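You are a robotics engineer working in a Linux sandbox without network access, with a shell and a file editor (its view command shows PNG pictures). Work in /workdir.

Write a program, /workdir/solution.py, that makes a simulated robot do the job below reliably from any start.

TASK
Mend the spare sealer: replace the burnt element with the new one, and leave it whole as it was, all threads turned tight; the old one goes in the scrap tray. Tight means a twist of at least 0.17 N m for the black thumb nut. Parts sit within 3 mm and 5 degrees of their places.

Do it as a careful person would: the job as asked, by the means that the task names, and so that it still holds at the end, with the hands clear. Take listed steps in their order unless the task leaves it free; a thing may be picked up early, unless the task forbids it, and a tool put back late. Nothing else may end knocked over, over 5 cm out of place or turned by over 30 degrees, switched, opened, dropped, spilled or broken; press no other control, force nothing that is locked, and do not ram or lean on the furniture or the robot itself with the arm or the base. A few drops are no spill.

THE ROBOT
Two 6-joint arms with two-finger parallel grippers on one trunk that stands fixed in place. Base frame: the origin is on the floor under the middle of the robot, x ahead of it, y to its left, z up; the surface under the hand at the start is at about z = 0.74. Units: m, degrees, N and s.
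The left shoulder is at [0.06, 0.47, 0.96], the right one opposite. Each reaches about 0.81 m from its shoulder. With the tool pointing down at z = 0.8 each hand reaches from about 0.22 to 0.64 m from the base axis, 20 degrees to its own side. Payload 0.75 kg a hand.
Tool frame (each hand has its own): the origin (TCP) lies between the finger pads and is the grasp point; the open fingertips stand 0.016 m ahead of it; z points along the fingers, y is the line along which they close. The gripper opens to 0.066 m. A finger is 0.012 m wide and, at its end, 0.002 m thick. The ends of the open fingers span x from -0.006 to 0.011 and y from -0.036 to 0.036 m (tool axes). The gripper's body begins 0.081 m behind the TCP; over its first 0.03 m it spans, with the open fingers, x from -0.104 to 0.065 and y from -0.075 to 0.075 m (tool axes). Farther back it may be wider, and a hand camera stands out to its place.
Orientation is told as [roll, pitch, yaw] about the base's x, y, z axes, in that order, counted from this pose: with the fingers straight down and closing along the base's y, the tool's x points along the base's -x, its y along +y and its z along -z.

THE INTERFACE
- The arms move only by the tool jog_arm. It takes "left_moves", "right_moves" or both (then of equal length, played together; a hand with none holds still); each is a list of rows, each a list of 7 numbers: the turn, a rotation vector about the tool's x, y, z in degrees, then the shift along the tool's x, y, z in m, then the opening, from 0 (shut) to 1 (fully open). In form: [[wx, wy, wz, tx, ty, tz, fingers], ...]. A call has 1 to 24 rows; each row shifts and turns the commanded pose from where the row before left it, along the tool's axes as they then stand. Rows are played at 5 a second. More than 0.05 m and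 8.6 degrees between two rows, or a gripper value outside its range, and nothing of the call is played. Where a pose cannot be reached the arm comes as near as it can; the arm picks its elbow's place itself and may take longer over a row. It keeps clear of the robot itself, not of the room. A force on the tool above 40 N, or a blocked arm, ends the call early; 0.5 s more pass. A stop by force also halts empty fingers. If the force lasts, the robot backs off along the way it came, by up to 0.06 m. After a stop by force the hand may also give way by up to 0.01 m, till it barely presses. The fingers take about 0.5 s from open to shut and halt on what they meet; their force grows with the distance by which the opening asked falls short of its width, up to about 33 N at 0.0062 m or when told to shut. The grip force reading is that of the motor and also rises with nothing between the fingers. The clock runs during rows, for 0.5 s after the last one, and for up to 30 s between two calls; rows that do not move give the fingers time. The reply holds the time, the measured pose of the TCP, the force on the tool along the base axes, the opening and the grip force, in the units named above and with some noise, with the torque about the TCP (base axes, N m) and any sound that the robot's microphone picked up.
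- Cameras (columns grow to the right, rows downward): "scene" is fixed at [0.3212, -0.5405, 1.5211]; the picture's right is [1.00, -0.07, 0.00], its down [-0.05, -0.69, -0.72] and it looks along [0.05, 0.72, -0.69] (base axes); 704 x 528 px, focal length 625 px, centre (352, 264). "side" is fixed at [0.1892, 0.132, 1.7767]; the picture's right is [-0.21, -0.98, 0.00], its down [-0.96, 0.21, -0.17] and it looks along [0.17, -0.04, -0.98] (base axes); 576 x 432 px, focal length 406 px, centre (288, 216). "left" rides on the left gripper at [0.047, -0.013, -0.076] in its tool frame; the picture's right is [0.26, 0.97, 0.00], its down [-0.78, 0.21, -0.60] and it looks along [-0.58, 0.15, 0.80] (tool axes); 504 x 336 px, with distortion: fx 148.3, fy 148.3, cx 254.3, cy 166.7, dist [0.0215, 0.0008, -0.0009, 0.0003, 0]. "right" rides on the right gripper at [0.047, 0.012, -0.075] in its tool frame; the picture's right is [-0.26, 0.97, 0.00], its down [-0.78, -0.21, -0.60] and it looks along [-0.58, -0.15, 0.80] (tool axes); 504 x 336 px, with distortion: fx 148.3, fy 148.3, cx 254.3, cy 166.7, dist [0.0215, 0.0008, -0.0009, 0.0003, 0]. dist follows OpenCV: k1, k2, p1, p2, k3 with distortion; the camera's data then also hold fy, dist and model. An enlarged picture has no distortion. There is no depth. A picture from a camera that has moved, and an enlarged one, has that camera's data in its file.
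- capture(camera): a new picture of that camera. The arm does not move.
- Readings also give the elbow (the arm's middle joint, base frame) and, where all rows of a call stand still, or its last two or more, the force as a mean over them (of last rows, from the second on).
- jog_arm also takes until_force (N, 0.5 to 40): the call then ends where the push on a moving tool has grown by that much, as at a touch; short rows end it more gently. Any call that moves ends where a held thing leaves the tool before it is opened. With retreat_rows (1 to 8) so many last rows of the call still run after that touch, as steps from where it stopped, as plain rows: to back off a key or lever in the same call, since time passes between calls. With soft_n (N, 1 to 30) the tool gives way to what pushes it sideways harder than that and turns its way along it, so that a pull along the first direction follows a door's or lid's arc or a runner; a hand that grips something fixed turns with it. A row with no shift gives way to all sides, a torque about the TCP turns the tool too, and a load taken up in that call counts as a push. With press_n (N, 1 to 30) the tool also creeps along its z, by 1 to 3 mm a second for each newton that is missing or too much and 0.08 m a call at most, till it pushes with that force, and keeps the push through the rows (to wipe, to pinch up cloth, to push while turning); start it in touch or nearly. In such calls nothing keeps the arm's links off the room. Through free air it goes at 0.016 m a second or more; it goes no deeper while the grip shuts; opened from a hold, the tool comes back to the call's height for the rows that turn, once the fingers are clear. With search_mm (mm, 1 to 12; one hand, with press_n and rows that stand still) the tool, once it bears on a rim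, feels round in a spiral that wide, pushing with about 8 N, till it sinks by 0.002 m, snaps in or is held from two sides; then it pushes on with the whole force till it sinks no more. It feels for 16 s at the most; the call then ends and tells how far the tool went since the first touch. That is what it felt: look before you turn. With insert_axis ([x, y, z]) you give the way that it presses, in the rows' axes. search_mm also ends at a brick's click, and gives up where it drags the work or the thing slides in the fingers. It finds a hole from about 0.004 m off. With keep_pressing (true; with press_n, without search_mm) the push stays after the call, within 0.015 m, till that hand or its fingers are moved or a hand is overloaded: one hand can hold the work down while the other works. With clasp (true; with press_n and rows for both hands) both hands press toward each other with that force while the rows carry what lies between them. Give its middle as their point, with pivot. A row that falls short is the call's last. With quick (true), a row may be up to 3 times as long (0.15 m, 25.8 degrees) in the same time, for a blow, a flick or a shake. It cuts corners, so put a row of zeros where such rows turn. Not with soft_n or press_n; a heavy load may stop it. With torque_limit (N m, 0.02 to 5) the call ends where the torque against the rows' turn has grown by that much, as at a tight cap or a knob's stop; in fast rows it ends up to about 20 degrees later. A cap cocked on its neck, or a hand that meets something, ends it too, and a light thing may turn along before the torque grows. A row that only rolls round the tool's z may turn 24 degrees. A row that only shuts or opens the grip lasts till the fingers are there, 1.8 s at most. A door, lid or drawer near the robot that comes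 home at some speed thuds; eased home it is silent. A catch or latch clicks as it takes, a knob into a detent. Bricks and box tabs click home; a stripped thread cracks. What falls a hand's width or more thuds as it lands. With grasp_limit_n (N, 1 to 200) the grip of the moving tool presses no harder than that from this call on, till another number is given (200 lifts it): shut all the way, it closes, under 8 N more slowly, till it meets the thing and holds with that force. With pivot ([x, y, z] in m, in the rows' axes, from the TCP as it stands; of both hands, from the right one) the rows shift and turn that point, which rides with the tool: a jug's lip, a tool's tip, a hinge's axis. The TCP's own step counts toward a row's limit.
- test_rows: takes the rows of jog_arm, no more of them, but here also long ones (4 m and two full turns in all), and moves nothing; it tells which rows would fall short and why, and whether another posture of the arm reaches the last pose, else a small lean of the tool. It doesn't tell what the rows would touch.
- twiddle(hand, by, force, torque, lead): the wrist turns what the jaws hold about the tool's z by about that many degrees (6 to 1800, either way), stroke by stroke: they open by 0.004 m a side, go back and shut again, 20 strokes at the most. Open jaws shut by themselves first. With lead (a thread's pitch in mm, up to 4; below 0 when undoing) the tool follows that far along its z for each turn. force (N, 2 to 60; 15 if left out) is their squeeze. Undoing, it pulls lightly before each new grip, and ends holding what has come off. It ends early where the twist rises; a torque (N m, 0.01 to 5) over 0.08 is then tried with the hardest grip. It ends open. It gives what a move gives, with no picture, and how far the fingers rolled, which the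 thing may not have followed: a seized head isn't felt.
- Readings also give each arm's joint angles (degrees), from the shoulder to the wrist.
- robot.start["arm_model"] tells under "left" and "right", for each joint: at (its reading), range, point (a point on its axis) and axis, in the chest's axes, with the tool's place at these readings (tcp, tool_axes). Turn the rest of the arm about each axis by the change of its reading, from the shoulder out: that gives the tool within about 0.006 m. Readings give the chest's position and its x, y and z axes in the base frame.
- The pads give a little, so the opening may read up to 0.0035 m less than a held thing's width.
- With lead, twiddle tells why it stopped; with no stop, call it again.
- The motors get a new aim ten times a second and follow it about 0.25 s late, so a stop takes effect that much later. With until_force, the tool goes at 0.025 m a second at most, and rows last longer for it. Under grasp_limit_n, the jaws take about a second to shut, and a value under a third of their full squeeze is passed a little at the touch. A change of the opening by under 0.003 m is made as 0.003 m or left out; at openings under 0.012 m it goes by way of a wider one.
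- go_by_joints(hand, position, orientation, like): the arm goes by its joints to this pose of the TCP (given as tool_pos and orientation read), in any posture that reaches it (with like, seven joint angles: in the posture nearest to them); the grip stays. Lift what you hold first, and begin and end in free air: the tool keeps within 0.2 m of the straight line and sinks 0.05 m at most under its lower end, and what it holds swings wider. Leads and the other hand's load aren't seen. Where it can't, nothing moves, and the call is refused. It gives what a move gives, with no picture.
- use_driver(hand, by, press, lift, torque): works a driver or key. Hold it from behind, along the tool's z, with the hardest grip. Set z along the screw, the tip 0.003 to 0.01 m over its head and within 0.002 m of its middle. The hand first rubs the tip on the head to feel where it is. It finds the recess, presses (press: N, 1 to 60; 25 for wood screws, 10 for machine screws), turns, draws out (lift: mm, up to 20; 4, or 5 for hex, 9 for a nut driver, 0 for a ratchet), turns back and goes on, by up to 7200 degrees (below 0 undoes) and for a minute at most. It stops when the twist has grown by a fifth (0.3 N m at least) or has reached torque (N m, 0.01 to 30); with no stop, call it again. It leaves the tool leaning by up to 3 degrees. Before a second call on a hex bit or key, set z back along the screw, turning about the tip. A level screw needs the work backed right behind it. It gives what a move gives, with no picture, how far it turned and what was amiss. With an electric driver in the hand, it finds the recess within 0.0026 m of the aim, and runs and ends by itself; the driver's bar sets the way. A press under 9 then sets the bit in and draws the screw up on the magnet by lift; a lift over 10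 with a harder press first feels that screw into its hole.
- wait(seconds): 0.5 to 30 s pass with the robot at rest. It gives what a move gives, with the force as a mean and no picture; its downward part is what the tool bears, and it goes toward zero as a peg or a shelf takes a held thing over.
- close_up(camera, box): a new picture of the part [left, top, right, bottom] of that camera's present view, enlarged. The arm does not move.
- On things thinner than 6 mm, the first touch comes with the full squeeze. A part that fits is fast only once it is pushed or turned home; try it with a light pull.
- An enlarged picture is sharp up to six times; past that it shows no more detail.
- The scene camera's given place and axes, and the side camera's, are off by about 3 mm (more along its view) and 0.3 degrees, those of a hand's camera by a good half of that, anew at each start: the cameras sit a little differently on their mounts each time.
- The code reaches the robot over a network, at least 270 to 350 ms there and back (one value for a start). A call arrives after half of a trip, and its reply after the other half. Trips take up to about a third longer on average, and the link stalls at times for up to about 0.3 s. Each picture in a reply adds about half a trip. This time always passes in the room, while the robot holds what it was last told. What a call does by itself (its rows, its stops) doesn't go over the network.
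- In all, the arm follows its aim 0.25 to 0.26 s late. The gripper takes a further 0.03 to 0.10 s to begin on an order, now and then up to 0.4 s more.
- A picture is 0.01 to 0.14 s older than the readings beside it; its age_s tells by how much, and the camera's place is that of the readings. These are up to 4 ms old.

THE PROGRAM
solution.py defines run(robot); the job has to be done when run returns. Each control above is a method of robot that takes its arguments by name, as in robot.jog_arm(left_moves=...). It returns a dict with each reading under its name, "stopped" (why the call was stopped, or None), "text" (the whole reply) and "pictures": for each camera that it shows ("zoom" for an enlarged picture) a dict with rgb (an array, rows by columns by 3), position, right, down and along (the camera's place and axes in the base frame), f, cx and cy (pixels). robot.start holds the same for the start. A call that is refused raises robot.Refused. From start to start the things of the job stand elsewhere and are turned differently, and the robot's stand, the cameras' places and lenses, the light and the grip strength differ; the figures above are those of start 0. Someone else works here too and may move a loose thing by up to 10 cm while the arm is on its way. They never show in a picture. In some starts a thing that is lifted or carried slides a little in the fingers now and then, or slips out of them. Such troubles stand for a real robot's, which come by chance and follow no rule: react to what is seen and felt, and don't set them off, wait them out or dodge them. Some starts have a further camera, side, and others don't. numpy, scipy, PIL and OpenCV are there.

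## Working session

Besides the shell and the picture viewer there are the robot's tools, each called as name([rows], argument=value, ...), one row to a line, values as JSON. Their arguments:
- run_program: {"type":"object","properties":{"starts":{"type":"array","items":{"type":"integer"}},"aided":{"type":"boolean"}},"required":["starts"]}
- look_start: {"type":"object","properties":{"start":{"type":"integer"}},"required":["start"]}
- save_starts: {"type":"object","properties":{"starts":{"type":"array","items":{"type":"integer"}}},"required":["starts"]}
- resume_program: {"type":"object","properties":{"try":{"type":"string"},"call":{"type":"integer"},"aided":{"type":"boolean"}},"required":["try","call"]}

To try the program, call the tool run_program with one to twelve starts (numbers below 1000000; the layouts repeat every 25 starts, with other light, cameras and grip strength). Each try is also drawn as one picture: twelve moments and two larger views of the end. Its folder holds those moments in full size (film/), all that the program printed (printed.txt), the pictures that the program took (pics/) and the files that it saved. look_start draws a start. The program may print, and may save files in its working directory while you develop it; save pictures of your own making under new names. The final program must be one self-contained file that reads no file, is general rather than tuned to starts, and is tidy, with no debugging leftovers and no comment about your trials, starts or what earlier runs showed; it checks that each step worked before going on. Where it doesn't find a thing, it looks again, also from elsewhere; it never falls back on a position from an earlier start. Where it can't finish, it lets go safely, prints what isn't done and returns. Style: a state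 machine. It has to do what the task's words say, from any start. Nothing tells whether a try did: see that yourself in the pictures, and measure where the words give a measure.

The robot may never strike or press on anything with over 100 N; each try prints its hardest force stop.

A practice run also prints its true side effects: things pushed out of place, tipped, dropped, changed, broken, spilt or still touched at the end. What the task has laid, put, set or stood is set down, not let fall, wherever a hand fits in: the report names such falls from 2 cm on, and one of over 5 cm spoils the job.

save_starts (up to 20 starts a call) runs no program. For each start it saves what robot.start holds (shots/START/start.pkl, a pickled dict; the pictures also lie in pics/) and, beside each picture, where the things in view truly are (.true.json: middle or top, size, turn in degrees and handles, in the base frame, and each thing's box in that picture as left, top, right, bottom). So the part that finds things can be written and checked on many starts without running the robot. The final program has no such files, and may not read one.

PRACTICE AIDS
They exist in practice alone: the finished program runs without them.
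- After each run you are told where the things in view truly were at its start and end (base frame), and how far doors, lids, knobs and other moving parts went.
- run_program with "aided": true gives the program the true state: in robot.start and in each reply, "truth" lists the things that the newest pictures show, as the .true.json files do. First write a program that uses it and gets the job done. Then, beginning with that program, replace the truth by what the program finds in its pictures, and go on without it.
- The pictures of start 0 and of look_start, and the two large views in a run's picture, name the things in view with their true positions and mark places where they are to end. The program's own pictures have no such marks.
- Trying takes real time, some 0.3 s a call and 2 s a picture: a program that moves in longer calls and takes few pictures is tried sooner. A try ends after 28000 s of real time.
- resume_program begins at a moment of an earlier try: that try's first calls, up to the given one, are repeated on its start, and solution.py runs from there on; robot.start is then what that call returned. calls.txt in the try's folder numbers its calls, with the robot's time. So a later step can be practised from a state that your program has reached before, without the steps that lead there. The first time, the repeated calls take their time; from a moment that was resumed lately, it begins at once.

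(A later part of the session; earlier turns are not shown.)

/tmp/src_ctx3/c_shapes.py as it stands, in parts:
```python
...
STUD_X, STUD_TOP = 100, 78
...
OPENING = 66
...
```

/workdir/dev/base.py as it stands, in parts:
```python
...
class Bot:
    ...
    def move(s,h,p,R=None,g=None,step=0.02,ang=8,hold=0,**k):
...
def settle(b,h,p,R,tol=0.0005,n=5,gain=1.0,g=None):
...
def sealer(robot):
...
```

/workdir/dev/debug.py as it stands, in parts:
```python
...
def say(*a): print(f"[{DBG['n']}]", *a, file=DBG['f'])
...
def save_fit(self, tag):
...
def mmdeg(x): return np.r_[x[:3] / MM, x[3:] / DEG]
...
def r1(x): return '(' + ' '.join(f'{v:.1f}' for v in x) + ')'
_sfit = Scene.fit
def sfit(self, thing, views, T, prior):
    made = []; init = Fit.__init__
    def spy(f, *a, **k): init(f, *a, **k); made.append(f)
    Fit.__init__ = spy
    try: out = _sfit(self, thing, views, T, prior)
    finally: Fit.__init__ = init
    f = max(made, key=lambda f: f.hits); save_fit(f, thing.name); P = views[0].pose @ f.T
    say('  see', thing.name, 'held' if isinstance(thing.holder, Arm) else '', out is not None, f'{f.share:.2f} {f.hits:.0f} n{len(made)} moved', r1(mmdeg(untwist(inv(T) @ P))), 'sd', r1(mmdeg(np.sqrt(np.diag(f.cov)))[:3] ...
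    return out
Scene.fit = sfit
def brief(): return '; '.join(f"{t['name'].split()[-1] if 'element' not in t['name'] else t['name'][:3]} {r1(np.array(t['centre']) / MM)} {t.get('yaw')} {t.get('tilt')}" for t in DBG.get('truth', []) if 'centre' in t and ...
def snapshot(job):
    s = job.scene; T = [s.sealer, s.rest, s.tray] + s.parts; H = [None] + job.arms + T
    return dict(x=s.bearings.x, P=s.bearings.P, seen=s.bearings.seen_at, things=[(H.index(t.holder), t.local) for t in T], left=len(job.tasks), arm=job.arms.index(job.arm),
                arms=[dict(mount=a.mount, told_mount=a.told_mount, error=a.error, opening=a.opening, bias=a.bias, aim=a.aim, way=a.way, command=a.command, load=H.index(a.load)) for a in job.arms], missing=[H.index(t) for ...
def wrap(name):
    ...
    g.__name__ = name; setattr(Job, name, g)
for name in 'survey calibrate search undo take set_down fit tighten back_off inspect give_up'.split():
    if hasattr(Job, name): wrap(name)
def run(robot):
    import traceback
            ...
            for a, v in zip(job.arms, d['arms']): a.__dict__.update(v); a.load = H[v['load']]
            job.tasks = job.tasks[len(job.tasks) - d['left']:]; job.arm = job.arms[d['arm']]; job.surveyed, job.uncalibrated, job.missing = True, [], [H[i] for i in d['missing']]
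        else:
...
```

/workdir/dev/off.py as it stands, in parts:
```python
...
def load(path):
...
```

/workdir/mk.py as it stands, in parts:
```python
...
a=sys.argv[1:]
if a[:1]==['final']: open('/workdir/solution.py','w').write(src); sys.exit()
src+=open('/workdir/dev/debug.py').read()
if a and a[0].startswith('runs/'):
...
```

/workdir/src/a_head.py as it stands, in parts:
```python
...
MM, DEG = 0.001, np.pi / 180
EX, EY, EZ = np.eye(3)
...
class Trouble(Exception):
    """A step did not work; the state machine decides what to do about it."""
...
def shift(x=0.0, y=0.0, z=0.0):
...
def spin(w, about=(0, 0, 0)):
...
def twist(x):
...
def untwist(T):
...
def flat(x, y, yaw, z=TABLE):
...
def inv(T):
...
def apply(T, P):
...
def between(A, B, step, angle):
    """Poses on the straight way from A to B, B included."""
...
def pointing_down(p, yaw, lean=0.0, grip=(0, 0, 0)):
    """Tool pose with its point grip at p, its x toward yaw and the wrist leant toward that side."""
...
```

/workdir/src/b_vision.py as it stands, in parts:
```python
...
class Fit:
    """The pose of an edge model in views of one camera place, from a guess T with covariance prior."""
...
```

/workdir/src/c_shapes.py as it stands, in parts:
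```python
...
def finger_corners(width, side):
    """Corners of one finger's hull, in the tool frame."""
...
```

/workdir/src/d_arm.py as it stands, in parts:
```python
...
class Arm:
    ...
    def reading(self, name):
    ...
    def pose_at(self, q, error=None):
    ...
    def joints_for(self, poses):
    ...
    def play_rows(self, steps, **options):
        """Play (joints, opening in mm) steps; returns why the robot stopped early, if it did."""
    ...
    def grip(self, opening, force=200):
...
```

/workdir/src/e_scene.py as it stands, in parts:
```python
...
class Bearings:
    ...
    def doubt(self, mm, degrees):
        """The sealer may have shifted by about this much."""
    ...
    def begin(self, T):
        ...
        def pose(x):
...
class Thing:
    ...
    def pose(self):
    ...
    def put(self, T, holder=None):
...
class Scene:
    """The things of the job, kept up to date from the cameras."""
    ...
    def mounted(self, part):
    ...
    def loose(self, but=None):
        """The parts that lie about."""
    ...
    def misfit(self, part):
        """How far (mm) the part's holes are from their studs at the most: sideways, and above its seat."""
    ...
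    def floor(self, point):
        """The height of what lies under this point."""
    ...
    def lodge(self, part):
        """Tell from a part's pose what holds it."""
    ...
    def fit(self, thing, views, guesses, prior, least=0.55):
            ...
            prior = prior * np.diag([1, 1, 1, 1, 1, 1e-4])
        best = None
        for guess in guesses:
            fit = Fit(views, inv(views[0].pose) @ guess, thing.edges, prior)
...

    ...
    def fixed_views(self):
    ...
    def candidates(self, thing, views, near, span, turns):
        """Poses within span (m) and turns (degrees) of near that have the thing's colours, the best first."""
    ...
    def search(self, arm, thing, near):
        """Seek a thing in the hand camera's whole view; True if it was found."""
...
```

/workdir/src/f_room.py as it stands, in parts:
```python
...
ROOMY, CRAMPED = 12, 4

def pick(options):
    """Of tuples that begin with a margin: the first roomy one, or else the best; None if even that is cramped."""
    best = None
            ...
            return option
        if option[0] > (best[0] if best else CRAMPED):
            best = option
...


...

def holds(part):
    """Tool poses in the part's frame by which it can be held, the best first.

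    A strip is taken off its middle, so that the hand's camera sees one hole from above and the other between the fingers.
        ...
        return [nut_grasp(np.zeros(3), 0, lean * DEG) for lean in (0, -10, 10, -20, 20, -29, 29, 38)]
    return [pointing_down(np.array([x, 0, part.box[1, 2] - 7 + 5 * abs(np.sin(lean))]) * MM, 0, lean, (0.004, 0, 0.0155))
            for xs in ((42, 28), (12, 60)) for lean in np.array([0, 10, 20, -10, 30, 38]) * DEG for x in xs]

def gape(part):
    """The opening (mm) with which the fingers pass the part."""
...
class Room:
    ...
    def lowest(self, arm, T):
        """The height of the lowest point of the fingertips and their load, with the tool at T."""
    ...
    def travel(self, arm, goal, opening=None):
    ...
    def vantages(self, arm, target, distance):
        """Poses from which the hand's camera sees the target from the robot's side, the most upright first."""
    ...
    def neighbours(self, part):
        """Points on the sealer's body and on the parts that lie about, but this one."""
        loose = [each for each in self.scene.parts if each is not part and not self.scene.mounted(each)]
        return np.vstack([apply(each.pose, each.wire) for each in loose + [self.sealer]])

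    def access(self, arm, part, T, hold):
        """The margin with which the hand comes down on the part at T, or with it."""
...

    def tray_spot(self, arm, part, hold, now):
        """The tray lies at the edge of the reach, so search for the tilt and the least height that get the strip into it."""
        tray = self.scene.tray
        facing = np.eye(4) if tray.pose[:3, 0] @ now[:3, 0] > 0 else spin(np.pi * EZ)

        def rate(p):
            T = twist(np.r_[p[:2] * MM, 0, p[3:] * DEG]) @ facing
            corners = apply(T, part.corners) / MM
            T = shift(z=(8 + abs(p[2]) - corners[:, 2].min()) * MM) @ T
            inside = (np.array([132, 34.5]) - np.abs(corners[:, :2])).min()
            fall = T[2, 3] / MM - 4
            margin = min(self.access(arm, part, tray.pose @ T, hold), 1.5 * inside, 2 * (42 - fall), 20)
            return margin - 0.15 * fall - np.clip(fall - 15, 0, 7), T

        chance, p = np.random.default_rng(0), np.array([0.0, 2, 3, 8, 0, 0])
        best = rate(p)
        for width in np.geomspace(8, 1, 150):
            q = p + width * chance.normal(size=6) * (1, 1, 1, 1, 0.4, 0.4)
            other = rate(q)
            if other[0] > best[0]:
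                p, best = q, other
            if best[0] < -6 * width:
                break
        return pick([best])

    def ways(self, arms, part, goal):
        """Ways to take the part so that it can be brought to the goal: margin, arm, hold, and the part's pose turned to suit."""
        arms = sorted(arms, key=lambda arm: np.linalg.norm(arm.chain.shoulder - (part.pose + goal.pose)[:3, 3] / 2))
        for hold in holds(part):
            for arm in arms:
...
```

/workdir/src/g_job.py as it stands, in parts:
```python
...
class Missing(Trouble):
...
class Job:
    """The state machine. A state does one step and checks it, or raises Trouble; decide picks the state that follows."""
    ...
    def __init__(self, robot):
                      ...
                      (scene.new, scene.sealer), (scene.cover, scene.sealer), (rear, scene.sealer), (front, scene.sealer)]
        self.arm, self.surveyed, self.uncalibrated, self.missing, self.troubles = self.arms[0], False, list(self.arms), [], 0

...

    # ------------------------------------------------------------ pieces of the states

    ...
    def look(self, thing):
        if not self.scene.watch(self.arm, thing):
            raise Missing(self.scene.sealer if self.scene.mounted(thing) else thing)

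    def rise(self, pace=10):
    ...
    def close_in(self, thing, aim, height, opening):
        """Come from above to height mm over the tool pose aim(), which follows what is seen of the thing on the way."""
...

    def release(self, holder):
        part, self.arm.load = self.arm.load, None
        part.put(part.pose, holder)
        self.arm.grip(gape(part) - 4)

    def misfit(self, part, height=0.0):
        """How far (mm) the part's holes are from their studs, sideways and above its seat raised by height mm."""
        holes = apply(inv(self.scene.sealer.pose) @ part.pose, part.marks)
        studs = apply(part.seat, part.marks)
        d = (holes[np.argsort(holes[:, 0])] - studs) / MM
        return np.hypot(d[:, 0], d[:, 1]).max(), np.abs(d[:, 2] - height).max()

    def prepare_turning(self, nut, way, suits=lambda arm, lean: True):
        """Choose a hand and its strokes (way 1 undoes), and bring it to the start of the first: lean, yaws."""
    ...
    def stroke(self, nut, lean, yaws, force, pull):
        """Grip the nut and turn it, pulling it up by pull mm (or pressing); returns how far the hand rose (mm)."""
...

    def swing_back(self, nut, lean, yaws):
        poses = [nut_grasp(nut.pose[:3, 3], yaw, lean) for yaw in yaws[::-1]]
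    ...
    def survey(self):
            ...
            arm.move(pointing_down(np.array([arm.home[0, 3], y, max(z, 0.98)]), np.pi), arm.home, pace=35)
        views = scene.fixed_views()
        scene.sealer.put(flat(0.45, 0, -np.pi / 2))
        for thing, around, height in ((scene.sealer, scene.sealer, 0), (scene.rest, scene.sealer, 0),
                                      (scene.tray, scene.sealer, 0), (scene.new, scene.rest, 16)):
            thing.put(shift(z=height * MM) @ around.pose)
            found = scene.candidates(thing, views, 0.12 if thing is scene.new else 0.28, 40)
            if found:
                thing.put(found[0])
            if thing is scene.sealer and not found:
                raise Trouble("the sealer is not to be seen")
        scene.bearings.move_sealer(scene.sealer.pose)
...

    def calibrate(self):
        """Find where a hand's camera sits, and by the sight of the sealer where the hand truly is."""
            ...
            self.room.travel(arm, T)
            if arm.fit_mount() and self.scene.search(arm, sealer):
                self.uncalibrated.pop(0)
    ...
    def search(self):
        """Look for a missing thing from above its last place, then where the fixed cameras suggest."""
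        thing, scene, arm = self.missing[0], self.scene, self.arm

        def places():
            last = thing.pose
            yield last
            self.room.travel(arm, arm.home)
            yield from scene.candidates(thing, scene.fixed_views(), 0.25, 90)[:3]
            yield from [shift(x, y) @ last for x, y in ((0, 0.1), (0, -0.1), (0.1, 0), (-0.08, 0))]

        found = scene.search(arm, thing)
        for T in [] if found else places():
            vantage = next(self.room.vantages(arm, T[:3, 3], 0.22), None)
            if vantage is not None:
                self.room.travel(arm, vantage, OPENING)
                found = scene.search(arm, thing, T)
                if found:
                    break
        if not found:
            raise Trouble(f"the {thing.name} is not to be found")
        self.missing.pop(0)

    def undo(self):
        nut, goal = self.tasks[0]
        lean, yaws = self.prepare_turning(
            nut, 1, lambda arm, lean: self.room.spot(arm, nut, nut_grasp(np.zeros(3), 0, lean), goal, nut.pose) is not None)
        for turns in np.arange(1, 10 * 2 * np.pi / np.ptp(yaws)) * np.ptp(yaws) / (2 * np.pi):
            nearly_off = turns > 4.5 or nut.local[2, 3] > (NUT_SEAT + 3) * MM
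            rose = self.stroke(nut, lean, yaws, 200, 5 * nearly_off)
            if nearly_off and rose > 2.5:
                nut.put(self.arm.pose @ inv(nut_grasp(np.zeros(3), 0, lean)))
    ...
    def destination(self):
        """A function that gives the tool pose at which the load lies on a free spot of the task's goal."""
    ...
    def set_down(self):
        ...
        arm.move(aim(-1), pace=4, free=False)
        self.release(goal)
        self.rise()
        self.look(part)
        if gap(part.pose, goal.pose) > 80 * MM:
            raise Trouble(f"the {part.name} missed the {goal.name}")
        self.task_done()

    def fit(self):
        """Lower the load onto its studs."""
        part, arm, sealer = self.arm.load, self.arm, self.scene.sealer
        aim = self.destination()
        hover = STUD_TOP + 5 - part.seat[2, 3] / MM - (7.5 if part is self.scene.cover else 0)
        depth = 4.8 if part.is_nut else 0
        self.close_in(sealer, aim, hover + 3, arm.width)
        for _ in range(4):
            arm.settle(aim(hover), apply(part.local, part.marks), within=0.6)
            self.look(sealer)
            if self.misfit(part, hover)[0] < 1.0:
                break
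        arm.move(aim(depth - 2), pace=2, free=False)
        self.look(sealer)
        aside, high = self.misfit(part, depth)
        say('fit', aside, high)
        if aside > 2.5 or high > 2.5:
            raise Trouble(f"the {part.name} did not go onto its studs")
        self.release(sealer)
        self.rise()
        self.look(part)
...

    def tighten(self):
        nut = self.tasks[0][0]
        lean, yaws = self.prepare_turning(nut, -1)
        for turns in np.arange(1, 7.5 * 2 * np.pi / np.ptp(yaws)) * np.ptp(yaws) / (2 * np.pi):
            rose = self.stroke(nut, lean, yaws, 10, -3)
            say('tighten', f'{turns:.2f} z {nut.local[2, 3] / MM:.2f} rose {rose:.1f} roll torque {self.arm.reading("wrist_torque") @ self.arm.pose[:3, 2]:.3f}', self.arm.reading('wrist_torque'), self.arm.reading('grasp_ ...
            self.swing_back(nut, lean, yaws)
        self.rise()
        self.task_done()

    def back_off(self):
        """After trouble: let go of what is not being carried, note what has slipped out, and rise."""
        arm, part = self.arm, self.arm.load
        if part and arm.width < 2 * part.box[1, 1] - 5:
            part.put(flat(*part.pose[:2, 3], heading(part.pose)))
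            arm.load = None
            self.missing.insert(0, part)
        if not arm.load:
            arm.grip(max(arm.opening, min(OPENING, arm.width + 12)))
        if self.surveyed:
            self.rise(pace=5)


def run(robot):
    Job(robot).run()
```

```bash
cd /workdir && python - <<'E'
p='src/f_room.py'; s=open(p).read()
def rep(a,b):
    global s
    assert s.count(a)==1,(a,s.count(a)); s=s.replace(a,b)
rep('''def holds(part):
    """Tool poses in the part's frame by which it can be held, the best first.
''','''def holds(part, free):
    """Tool poses in the part's frame by which it can be held, the best first; free is the room (mm) under it.
''')
rep('''    return [pointing_down(np.array([x, 0, part.box[1, 2] - 7 + 5 * abs(np.sin(lean))]) * MM, 0, lean, (0.004, 0, 0.0155))
            for xs in ((42, 28), (12, 60))''','''    tips = max(part.box[1, 2] - 12, 1.5 - max(free, 0))
    return [pointing_down(np.array([x, 0, tips + 5 * abs(np.sin(lean))]) * MM, 0, lean, (0.004, 0, 0.0155))
            for xs in ((38, 26), (12, 60))''')
rep('''        loose = [each for each in self.scene.parts if each is not part and not self.scene.mounted(each)]
        return np.vstack([apply(each.pose, each.wire) for each in loose + [self.sealer]])''','''        return np.vstack([apply(each.pose, each.wire) for each in self.scene.loose(part) + [self.sealer]])''')
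i=s.index("    def tray_spot"); j=s.index("    def ways")
s=s[:i]+'''    def tray_spot(self, arm, part, hold, now):
        """The tray lies at the edge of the reach, so search for the tilt and the least height that get the strip into it."""
        tray = self.scene.tray
        facing = np.eye(4) if tray.pose[:3, 0] @ now[:3, 0] > 0 else spin(np.pi * EZ)
        hull = np.vstack([part.corners] + [apply(hold, finger_corners(gape(part) - 4, side)[:4]) for side in (-1, 1)])

        def rate(p):
            T = twist(np.r_[p[:2] * MM, 0, p[3:] * DEG]) @ facing
            P = apply(T, hull) / MM
            T = shift(z=(7 + abs(p[2]) - P[:, 2].min()) * MM) @ T
            inside = (np.array([132, 34.5]) - np.abs(P[:, :2])).min()
            fall = T[2, 3] / MM - 4
            margin = min(self.access(arm, part, tray.pose @ T, hold), 1.5 * inside, 2 * (42 - fall), 20)
            return margin - 0.15 * fall - np.clip(fall - 15, 0, 7), T

        chance, p = np.random.default_rng(0), np.array([0.0, 2, 3, 8, 0, 0])
        best = rate(p)
        for width in np.geomspace(8, 1, 600 if arm.load else 150):
            q = p + width * chance.normal(size=6) * (1, 1, 1, 1, 0.4, 0.4)
            other = rate(q)
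            if other[0] > best[0]:
                p, best = q, other
            if best[0] < -6 * width and not arm.load:
                break
        return pick([best], -5 if arm.load else CRAMPED)

'''+s[j:]
rep("def pick(options):","def pick(options, least=CRAMPED):")
rep("None if even that is cramped.","None if even that is below least.")
rep("best[0] if best else CRAMPED","best[0] if best else least")
rep("for hold in holds(part):","for hold in holds(part, (part.pose[2, 3] - self.scene.floor(part.pose[:3, 3])) / MM):")
open(p,'w').write(s)

p='src/g_job.py'; s=open(p).read()
i=s.index("        self.arm, self.surveyed"); j=s.index("    # ------------------------------------------------------------ pieces")
s=s[:i]+'''        self.arm, self.surveyed, self.uncalibrated, self.missing, self.tight = self.arms[0], False, list(self.arms), [], []
        self.troubles, self.fewest = 0, len(self.tasks)

    def run(self):
        state = self.decide()
        while state:
            try:
                state()
                state = self.decide()
            except Trouble as why:
                print(f"{state.__name__}: {why}")
                self.troubles += 1
                if isinstance(why, Missing):
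                    self.missing[:0] = [self.scene.rest] * (why.thing.holder is self.scene.rest) + [why.thing]
                state = self.back_off if self.troubles <= self.PATIENCE else None
        self.finish()

    def decide(self):
        if not self.surveyed:
            return self.survey
        if self.uncalibrated:
            return self.calibrate
        if self.missing:
            return self.search
        while self.tasks and self.is_done(*self.tasks[0]):
            self.tasks.pop(0)
        if len(self.tasks) < self.fewest:
            self.troubles, self.fewest = 0, len(self.tasks)
        if not self.tasks:
            return None
        part, goal = self.tasks[0]
        if self.arm.load:
            return self.fit if goal is self.scene.sealer else self.set_down
        if part.is_nut and self.scene.mounted(part):
            return self.tighten if goal is self.scene.sealer else self.undo
        return self.take

    def is_done(self, part, goal):
        return part.holder is goal and (part in self.tight or not (part.is_nut and goal is self.scene.sealer))

'''+s[j:]
rep("raise Missing(self.scene.sealer if self.scene.mounted(thing) else thing)","raise Missing(self.scene.sealer if self.scene.mounted(thing) and not self.scene.sealer.seen else thing)")
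i=s.index("    def release"); j=s.index("    def prepare_turning")
s=s[:i]+'''    def release(self, holder):
        """Let go of the load, rise, and see where it has come to lie."""
        part, self.arm.load = self.arm.load, None
        part.put(part.pose, holder)
        self.arm.grip(gape(part) - 4)
        self.rise()
        self.look(part)
        self.scene.lodge(part)
        if part.holder is not holder:
            raise Trouble(f"the {part.name} does not lie right on the {holder.name}")

'''+s[j:]
i=s.index("        views = scene.fixed_views()\n        scene.sealer.put"); j=s.index("    def calibrate")
s=s[:i]+'''        views = scene.fixed_views()
        scene.sealer.put(flat(0.45, 0, -np.pi / 2))
        for thing, around in ((scene.sealer, scene.sealer), (scene.rest, scene.sealer), (scene.tray, scene.sealer), (scene.new, scene.rest)):
            found = scene.candidates(thing, views, around.pose, 0.12 if thing is scene.new else 0.28, 40)
            thing.put(found[0] if found else around.pose)
        scene.bearings.begin(scene.sealer.pose)
        scene.new.put(scene.new.pose, scene.rest)
        self.surveyed, self.missing = True, [scene.tray, scene.rest, scene.new]

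'''+s[j:]
rep("self.scene.search(arm, sealer):","self.scene.search(arm, sealer, sealer.pose):")
i=s.index("        def places():"); j=s.index("    def undo")
s=s[:i]+'''        last = thing.pose
        thing.put(last)
        if thing is scene.sealer:
            scene.bearings.doubt(15, 4)

        def places():
            yield last
            self.room.travel(arm, arm.home)
            yield from scene.candidates(thing, scene.fixed_views(), last, 0.25, 90)[:3]
            yield from [shift(x, y) @ last for x, y in ((0, 0.1), (0, -0.1), (0.1, 0), (-0.08, 0))]

        found = scene.search(arm, thing, last)
        for T in [] if found else places():
            vantage = next(self.room.vantages(arm, T[:3, 3], 0.22), None)
            if vantage is not None:
                self.room.travel(arm, vantage, OPENING)
                found = scene.search(arm, thing, T)
                if found:
                    break
        if not found:
            raise Trouble(f"the {thing.name} is not to be found")
        self.missing.pop(0)

'''+s[j:]
rep("self.scene, self.arm\n\n        last","self.scene, self.arm\n        last")
rep("if nearly_off and rose > 2.5:","if nearly_off and rose > 2.5 and self.follows(5):")
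rep("    def swing_back",'''    def follows(self, height):
        """Whether what the fingers hold comes along as the hand rises by this many mm."""
        before = self.arm.pose[2, 3]
        self.arm.move(shift(z=height * MM) @ self.arm.pose_at(self.arm.aim), pace=3, free=False)
        return self.arm.pose[2, 3] - before > 0.6 * height * MM

    def swing_back''')
i=s.index("        self.release(goal)\n"); j=s.index("    def tighten")
s=s[:i]+'''        self.release(goal)

    def fit(self):
        """Lower the load onto its studs."""
        part, arm, scene = self.arm.load, self.arm, self.scene
        aim = self.destination()
        hover = STUD_TOP + 5 - part.seat[2, 3] / MM - (7.5 if part is scene.cover else 0)
        depth = THREAD * part.is_nut
        self.close_in(scene.sealer, aim, hover + 3, arm.width)
        for _ in range(5):
            arm.settle(aim(hover), apply(part.local, part.marks), within=0.6)
            self.look(scene.sealer)
            say('hover', scene.misfit(part))
            if part.seen and scene.misfit(part)[0] < 1.0:
                break
        if not part.seen or scene.misfit(part)[0] > 2.5:
            raise Trouble(f"the {part.name} could not be lined up with its studs")
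        arm.move(aim(depth - 2), pace=2, free=False)
        self.look(scene.sealer)
        aside, high = scene.misfit(part)
        say('fit', aside, high)
        if aside > 3 or high > depth + 2.5:
            raise Trouble(f"the {part.name} did not go onto its studs")
        self.release(scene.sealer)
        say('fitted', scene.misfit(part))

'''+s[j:]
i=s.index("    def tighten"); j=s.index("def run(robot)")
s=s[:i]+'''    def tighten(self):
        nut = self.tasks[0][0]
        lean, yaws = self.prepare_turning(nut, -1)
        for turns in np.arange(1, 7.5 * 2 * np.pi / np.ptp(yaws)) * np.ptp(yaws) / (2 * np.pi):
            rose = self.stroke(nut, lean, yaws, 8, -3)
            say('tighten', f'{turns:.2f} z {nut.local[2, 3] / MM:.2f} rose {rose:.1f} roll torque {self.arm.reading("wrist_torque") @ self.arm.pose[:3, 2]:.3f}', self.arm.reading('wrist_torque'), self.arm.reading('grasp_force'), self.arm.width)
            self.swing_back(nut, lean, yaws)
        self.rise()
        self.tight.append(nut)

    def back_off(self):
        """After trouble: note what has slipped out, let go of what is not being carried, and rise.

        A load that keeps giving trouble is put on the rest, to be taken anew.
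        """
        arm, part = self.arm, self.arm.load
        if part and arm.width < 2 * part.box[1, 1] - 5:
            part.put(part.pose)
            arm.load = None
            self.missing.insert(0, part)
        elif part and self.troubles % 3 == 0 and self.tasks[0][1] is not self.scene.rest:
            self.tasks.insert(0, (part, self.scene.rest))
        if not arm.load:
            arm.grip(max(arm.opening, min(OPENING, arm.width + 10)))
        if self.surveyed:
            self.rise(pace=5)

    def finish(self):
        """Put down what is still held, take the hand away and tell how things stand."""
        arm, undone = self.arm, [task for task in self.tasks]
        try:
            if arm.load:
                T = arm.pose
                drop = self.scene.floor(arm.load.pose[:3, 3]) - self.room.lowest(arm, T)
                arm.play_rows([(q, arm.opening) for q in arm.joints_for(between(T, shift(z=drop) @ T, 4 * MM, DEG))], until_force=6)
                arm.load = None
            arm.grip(min(OPENING, arm.width + 10))
            if self.surveyed:
                self.rise()
                self.room.travel(arm, arm.home)
        except Trouble as why:
            print(f"finish: {why}")
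        for part, goal in undone:
            print(f"Not done: {part.name} to the {goal.name}")
        if not undone:
            print("Done: the new element is in, the cover is on, both nuts are tight and the old element is in the tray.")


'''+s[j:]
open(p,'w').write(s)

p='dev/debug.py'; s=open(p).read()
i=s.index("def sfit("); j=s.index("def brief")
s=s[:i]+'''def sfit(self, thing, views, guesses, prior, *a):
    made = []; init = Fit.__init__
    def spy(f, *a, **k): init(f, *a, **k); made.append(f)
    Fit.__init__ = spy
    try: out = _sfit(self, thing, views, guesses, prior, *a)
    finally: Fit.__init__ = init
    if not made: say('  see', thing.name, 'no guesses'); return out
    f = max(made, key=lambda f: f.hits * f.share); save_fit(f, thing.name); P = views[0].pose @ f.T
    say('  see', thing.name, 'held' if isinstance(thing.holder, Arm) else '', out is not None, f'{f.share:.2f} {f.hits:.0f} n{made.index(f)}/{len(made)} moved', r1(mmdeg(untwist(inv(guesses[0]) @ P))), 'sd', r1(mmdeg(np.sqrt(np.diag(f.cov)))[:3]), 'onS', r1((inv(self.sealer.pose) @ P)[:3, 3] / MM))
    return out
Scene.fit = sfit
'''+s[j:]
rep("left=len(job.tasks),","tasks=[(H.index(a), H.index(b)) for a, b in job.tasks], tight=[H.index(t) for t in job.tight],")
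rep("job.tasks = job.tasks[len(job.tasks) - d['left']:];","job.tasks = [(H[a], H[b]) for a, b in d['tasks']] if 'tasks' in d else job.tasks[len(job.tasks) - d['left']:]; job.tight = [H[i] for i in d.get('tight', [])];")
rep("inspect give_up","finish")
open(p,'w').write(s)
p='src/e_scene.py'; s=open(p).read()
rep("        best = None\n        for guess","        best, sharp = None, False\n        for guess")
open(p,'w').write(s)
E
(python dev/p.py 0 1 2 3 4 5 > /tmp/o1 2>&1 &  python dev/p.py 6 7 8 9 10 11 > /tmp/o2 2>&1; wait); cat /tmp/o1 /tmp/o2
```

```text
 0 l20/150#0|l-29/119#0|l0 m20 u38 |l0 m14 u38 [-4.   7.1 22.1] [ -5.1 -12.7]|l0 m16 u26 |l0 m20 u38 |l-10 m12 u1 |l-10 m17 u1 | 4s
 1 r0/175#0|r42/88#0|r0 m27 u38 |r0 m17 u38 [ 2.4  5.8 19.2] [-0.4 17.1]|r0 m14 u12 |r0 m27 u38 |l-10 m13 u1 |r0 m51 u0 | 4s
 2 r20/150#0|l-20/100#0|l0 m17 u38 |l10 m15 u38 [ 1.7  9.  18.5] [  0.8 -12.6]|l0 m14 u26 |l0 m17 u38 |l-10 m12 u1 |r-10 m12 u1 | 4s
 3 r20/138#0|l-20/106#0|l0 m20 u38 |l0 m11 u60 [ 8.7 12.9 18.3] [  2.3 -20.6]|l0 m17 u26 |l0 m20 u38 |l-10 m12 u1 |r-10 m15 u1 | 10s
 4 r0/175#0|r29/75#0|r0 m29 u38 |r0 m12 u38 [10.9  8.3 17.4] [ 0.6 17.4]|r0 m15 u38 |r0 m29 u38 |r-10 m16 u1 |r0 m45 u0 | 3s
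 5 r10/175#0|l-20/106#0|l0 m20 u38 |l10 m12 u60 [ 1.3  7.1 21.4] [ -2.7 -18.3]|l20 m15 u38 |l0 m20 u38 |l-10 m13 u1 |r0 m13 u0 | 9s
 6 r0/175#0|r42/94#0|r0 m31 u38 |r0 m18 u38 [ 1.9 -0.1 15.5] [0. 6.]|r0 m16 u26 |r0 m31 u38 |r-20 m12 u2 |r0 m61 u0 | 3s
 7 r10/175#1|l-20/106#0|l0 m12 u38 |l20 m15 u26 [-2.2  6.8 19.4] [  3.9 -19.2]|l10 m14 u38 |l0 m12 u38 |l-10 m13 u1 |r-10 m19 u1 | 6s
 8 r20/150#0|l-29/119#0|l0 m19 u38 |l0 m18 u38 [ 7.5  1.9 14.2] [ 2.7 -6.7]|l0 m17 u38 |l0 m19 u38 |l-10 m12 u1 |l-10 m14 u1 | 4s
 9 l29/125#0|l-29/119#0|l0 m20 u38 |l0 m18 u38 [-2.6  0.4 16.5] [-1.3 -6. ]|l0 m18 u26 |l0 m20 u38 |l-10 m13 u1 |l-10 m16 u1 | 3s
10 l29/113#0|l-29/119#0|l0 m17 u38 |l0 m18 u38 [-1.3  7.1 16.6] [  1.3 -15. ]|l0 m17 u26 |l0 m17 u38 |l-10 m13 u1 |l-20 m15 u2 | 3s
11 r0/175#0|r42/94#0|r0 m31 u38 |r0 m15 u38 [-9.4  7.3 19.5] [-2. 19.]|r0 m18 u26 |r0 m31 u38 |r-10 m13 u1 |r0 m55 u0 | 3s
```

```bash
cd /workdir && cat > dev/x2.py <<'E'
def tighten(self):
    nut = self.tasks[0][0]
    lean, yaws = self.prepare_turning(nut, -1)
    def one(tag, force):
        rose = self.stroke(nut, lean, yaws, force, -3); a = self.arm
        say('tighten', tag, force, f'z {nut.local[2, 3] / MM:.2f} rose {rose:.1f} roll {a.reading("wrist_torque") @ a.pose[:3, 2]:.3f}', a.reading('wrist_torque'), a.reading('contact_force'), a.reading('grasp_force'), f'{a.width:.1f}', 'lag', (a.aim - a.joints) / DEG)
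        self.swing_back(nut, lean, yaws)
    say('lean', lean / DEG, np.ptp(yaws) / DEG, self.arm.hand)
    for turns in np.arange(1, 7.0 * 2 * np.pi / np.ptp(yaws)) * np.ptp(yaws) / (2 * np.pi): one(f'{turns:.2f}', 8)
    for force in (5, 8, 11, 15, 20, 26, 200): one('end', force)
    self.rise()
    self.tight.append(nut)
Job.tighten = tighten; wrap('tighten')
E
./mk.py dev/x2.py
```

```text
(no output)
```

run_program(starts=[0,3,4,5], aided=true)

```text
start 0: the program ran to its end; ended at 44 s after 30 calls; force stops 0; side effects: none; picture: runs/018_start0/film.png
truly, at the start (base frame, m): spare sealer middle [0.456, 0.127, 0.796], turned -93.0 degrees; new element middle [0.263, 0.07, 0.758], turned -90.0 degrees; jaw cover middle [0.454, 0.102, 0.802], turned -93.0 degrees; black thumb nut middle [0.461, 0.202, 0.814], turned -93.0 degrees; black thumb nut middle [0.448, 0.002, 0.814], turned -93.0 degrees; scrap tray top [0.568, 0.077, 0.744], turned -90.0 degrees; spare sealer arm middle [0.468, 0.327, 0.985], turned to 115.0 degrees (shut 0.0, open 115.0); strip rest middle [0.307, 0.07, 0.748], turned -90.0 degrees; folded red t-shirt middle [0.448, -0.2, 0.771], turned -88.0 degrees; folded grey t-shirt middle [0.445, -0.196, 0.75], turned -91.0 degrees; scrap tray middle [0.568, 0.077, 0.753], turned -90.0 degrees; sealer leaflet middle [0.755, 0.056, 0.873], turned -82.0 degrees; yellow t-shirt middle [0.37, -0.44, 0.77], its own corners (two of the hem, then the upper outer ends) [[0.292, -0.42, 0.742], [0.359, -0.468, 0.744], [0.359, -0.526, 0.741], [0.314, -0.351, 0.741]], the middle of its top edge [0.469, -0.464, 0.749], 17% lying open
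truly, at the end (base frame, m): spare sealer middle [0.456, 0.127, 0.796], turned -93.0 degrees; new element middle [0.263, 0.07, 0.758], turned -90.0 degrees; jaw cover middle [0.454, 0.102, 0.802], turned -93.0 degrees; black thumb nut middle [0.461, 0.202, 0.814], turned -93.0 degrees; black thumb nut middle [0.448, 0.002, 0.814], turned -93.0 degrees; burnt element middle [0.454, 0.102, 0.802], turned -93.0 degrees; scrap tray top [0.568, 0.077, 0.744], turned -90.0 degrees; strip rest middle [0.307, 0.07, 0.748], turned -90.0 degrees; spare sealer arm middle [0.468, 0.327, 0.985], turned to 115.0 degrees (shut 0.0, open 115.0); folded red t-shirt middle [0.448, -0.2, 0.771], turned -88.0 degrees; folded grey t-shirt middle [0.445, -0.196, 0.75], turned -91.0 degrees; scrap tray middle [0.568, 0.077, 0.753], turned -90.0 degrees
truly, parts that move: spare sealer arm turns from 0 (shut) to 115 (open) degrees: 115 at the start, 115 to 115 on the way, 115 at the end
~~^^
  File "solution.py", line 1571, in g
    try: f(self)
         ~^^^^^^
  File "solution.py", line 1354, in search
    found = scene.search(arm, thing, last)
  File "solution.py", line 917, in search
    guesses = [seat] * (gap(seat, thing.pose) < 60 * MM) + guesses[:8]
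              ~~~~~~~^~~~~~~~~~~~~~~~~~~~~~~~~~~~~~~~~~~
TypeError: can't multiply sequence by non-int of type 'numpy.bool'

start 3: the program ran to its end; ended at 48 s after 30 calls; force stops 0; side effects: none; picture: runs/018_start3/film.png
truly, at the start (base frame, m): spare sealer middle [0.465, 0.076, 0.796], turned -72.0 degrees; new element middle [0.281, 0.03, 0.758], turned -77.0 degrees; jaw cover middle [0.472, 0.052, 0.802], turned -72.0 degrees; black thumb nut middle [0.442, 0.147, 0.814], turned -72.0 degrees; black thumb nut middle [0.503, -0.043, 0.814], turned -72.0 degrees; burnt element middle [0.472, 0.052, 0.802], turned -72.0 degrees; scrap tray top [0.577, 0.073, 0.744], turned -78.0 degrees; spare sealer arm middle [0.404, 0.267, 0.985], turned to 115.0 degrees (shut 0.0, open 115.0); strip rest middle [0.323, 0.04, 0.748], turned -77.0 degrees; folded red t-shirt middle [0.516, -0.223, 0.771], turned -76.0 degrees; folded grey t-shirt middle [0.513, -0.22, 0.75], turned -79.0 degrees; scrap tray middle [0.577, 0.073, 0.753], turned -78.0 degrees
truly, at the end (base frame, m): spare sealer middle [0.465, 0.076, 0.796], turned -72.0 degrees; new element middle [0.281, 0.03, 0.758], turned -77.0 degrees; jaw cover middle [0.472, 0.052, 0.802], turned -72.0 degrees; black thumb nut middle [0.442, 0.147, 0.814], turned -72.0 degrees; black thumb nut middle [0.503, -0.043, 0.814], turned -72.0 degrees; burnt element middle [0.472, 0.052, 0.802], turned -72.0 degrees; scrap tray top [0.577, 0.073, 0.744], turned -78.0 degrees; strip rest middle [0.323, 0.04, 0.748], turned -77.0 degrees; spare sealer arm middle [0.404, 0.267, 0.985], turned to 115.0 degrees (shut 0.0, open 115.0); scrap tray middle [0.577, 0.073, 0.753], turned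 -78.0 degrees; folded red t-shirt middle [0.516, -0.223, 0.771], turned -76.0 degrees; folded grey t-shirt middle [0.513, -0.22, 0.75], turned -79.0 degrees
truly, parts that move: spare sealer arm turns from 0 (shut) to 115 (open) degrees: 115 at the start, 115 to 115 on the way, 115 at the end
~~^^
  File "solution.py", line 1571, in g
    try: f(self)
         ~^^^^^^
  File "solution.py", line 1354, in search
    found = scene.search(arm, thing, last)
  File "solution.py", line 917, in search
    guesses = [seat] * (gap(seat, thing.pose) < 60 * MM) + guesses[:8]
              ~~~~~~~^~~~~~~~~~~~~~~~~~~~~~~~~~~~~~~~~~~
TypeError: can't multiply sequence by non-int of type 'numpy.bool'

start 4: the program ran to its end; ended at 52 s after 32 calls; force stops 0; side effects: none; picture: runs/018_start4/film.png
truly, at the start (base frame, m): spare sealer middle [0.476, -0.075, 0.796], turned -80.0 degrees; new element middle [0.297, -0.095, 0.758], turned -89.0 degrees; jaw cover middle [0.48, -0.1, 0.802], turned -80.0 degrees; black thumb nut middle [0.463, -0.002, 0.814], turned -80.0 degrees; black thumb nut middle [0.497, -0.199, 0.814], turned -80.0 degrees; scrap tray top [0.593, -0.093, 0.744], turned -87.0 degrees; spare sealer arm middle [0.441, 0.122, 0.985], turned to 115.0 degrees (shut 0.0, open 115.0); strip rest middle [0.341, -0.095, 0.748], turned -89.0 degrees; folded red t-shirt middle [0.486, -0.375, 0.771], turned -86.0 degrees; folded grey t-shirt middle [0.483, -0.372, 0.75], turned -88.0 degrees; scrap tray middle [0.593, -0.093, 0.753], turned -87.0 degrees
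truly, at the end (base frame, m): spare sealer middle [0.476, -0.075, 0.796], turned -80.0 degrees; new element middle [0.297, -0.095, 0.758], turned -89.0 degrees; jaw cover middle [0.48, -0.1, 0.802], turned -80.0 degrees; black thumb nut middle [0.463, -0.002, 0.814], turned -80.0 degrees; black thumb nut middle [0.497, -0.199, 0.814], turned -80.0 degrees; burnt element middle [0.48, -0.1, 0.802], turned -80.0 degrees; scrap tray top [0.593, -0.093, 0.744], turned -87.0 degrees; strip rest middle [0.341, -0.095, 0.748], turned -89.0 degrees; spare sealer arm middle [0.441, 0.122, 0.985], turned to 115.0 degrees (shut 0.0, open 115.0); scrap tray middle [0.593, -0.093, 0.753], turned -87.0 degrees; folded grey t-shirt middle [0.483, -0.372, 0.75], turned -88.0 degrees; folded red t-shirt middle [0.486, -0.375, 0.771], turned -86.0 degrees
truly, parts that move: spare sealer arm turns from 0 (shut) to 115 (open) degrees: 115 at the start, 115 to 115 on the way, 115 at the end
~~^^
  File "solution.py", line 1571, in g
    try: f(self)
         ~^^^^^^
  File "solution.py", line 1354, in search
    found = scene.search(arm, thing, last)
  File "solution.py", line 917, in search
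    guesses = [seat] * (gap(seat, thing.pose) < 60 * MM) + guesses[:8]
              ~~~~~~~^~~~~~~~~~~~~~~~~~~~~~~~~~~~~~~~~~~
TypeError: can't multiply sequence by non-int of type 'numpy.bool'

start 5: the program ran to its end; ended at 42 s after 28 calls; force stops 0; side effects: none; picture: runs/018_start5/film.png
truly, at the start (base frame, m): spare sealer middle [0.47, 0.082, 0.796], turned -91.0 degrees; new element middle [0.293, -0.013, 0.758], turned -84.0 degrees; jaw cover middle [0.47, 0.057, 0.802], turned -91.0 degrees; black thumb nut middle [0.471, 0.157, 0.814], turned -91.0 degrees; black thumb nut middle [0.469, -0.043, 0.814], turned -91.0 degrees; scrap tray top [0.589, 0.031, 0.744], turned -88.0 degrees; spare sealer arm middle [0.472, 0.283, 0.985], turned to 115.0 degrees (shut 0.0, open 115.0); strip rest middle [0.337, -0.008, 0.748], turned -84.0 degrees; folded red t-shirt middle [0.476, -0.249, 0.771], turned -87.0 degrees; folded grey t-shirt middle [0.473, -0.245, 0.75], turned -89.0 degrees; scrap tray middle [0.589, 0.031, 0.753], turned -88.0 degrees
truly, at the end (base frame, m): spare sealer middle [0.47, 0.082, 0.796], turned -91.0 degrees; new element middle [0.293, -0.013, 0.758], turned -84.0 degrees; jaw cover middle [0.47, 0.057, 0.802], turned -91.0 degrees; black thumb nut middle [0.471, 0.157, 0.814], turned -91.0 degrees; black thumb nut middle [0.469, -0.043, 0.814], turned -91.0 degrees; scrap tray top [0.589, 0.031, 0.744], turned -88.0 degrees; strip rest middle [0.337, -0.008, 0.748], turned -84.0 degrees; scrap tray middle [0.589, 0.031, 0.753], turned -88.0 degrees; spare sealer arm middle [0.472, 0.283, 0.985], turned to 115.0 degrees (shut 0.0, open 115.0); folded red t-shirt middle [0.476, -0.249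, 0.771], turned -87.0 degrees; folded grey t-shirt middle [0.473, -0.245, 0.75], turned -89.0 degrees; sealer leaflet middle [0.818, -0.06, 0.873], turned -86.0 degrees
truly, parts that move: spare sealer arm turns from 0 (shut) to 115 (open) degrees: 115 at the start, 115 to 115 on the way, 115 at the end
~~^^
  File "solution.py", line 1571, in g
    try: f(self)
         ~^^^^^^
  File "solution.py", line 1354, in search
    found = scene.search(arm, thing, last)
  File "solution.py", line 917, in search
    guesses = [seat] * (gap(seat, thing.pose) < 60 * MM) + guesses[:8]
              ~~~~~~~^~~~~~~~~~~~~~~~~~~~~~~~~~~~~~~~~~~
TypeError: can't multiply sequence by non-int of type 'numpy.bool'
```

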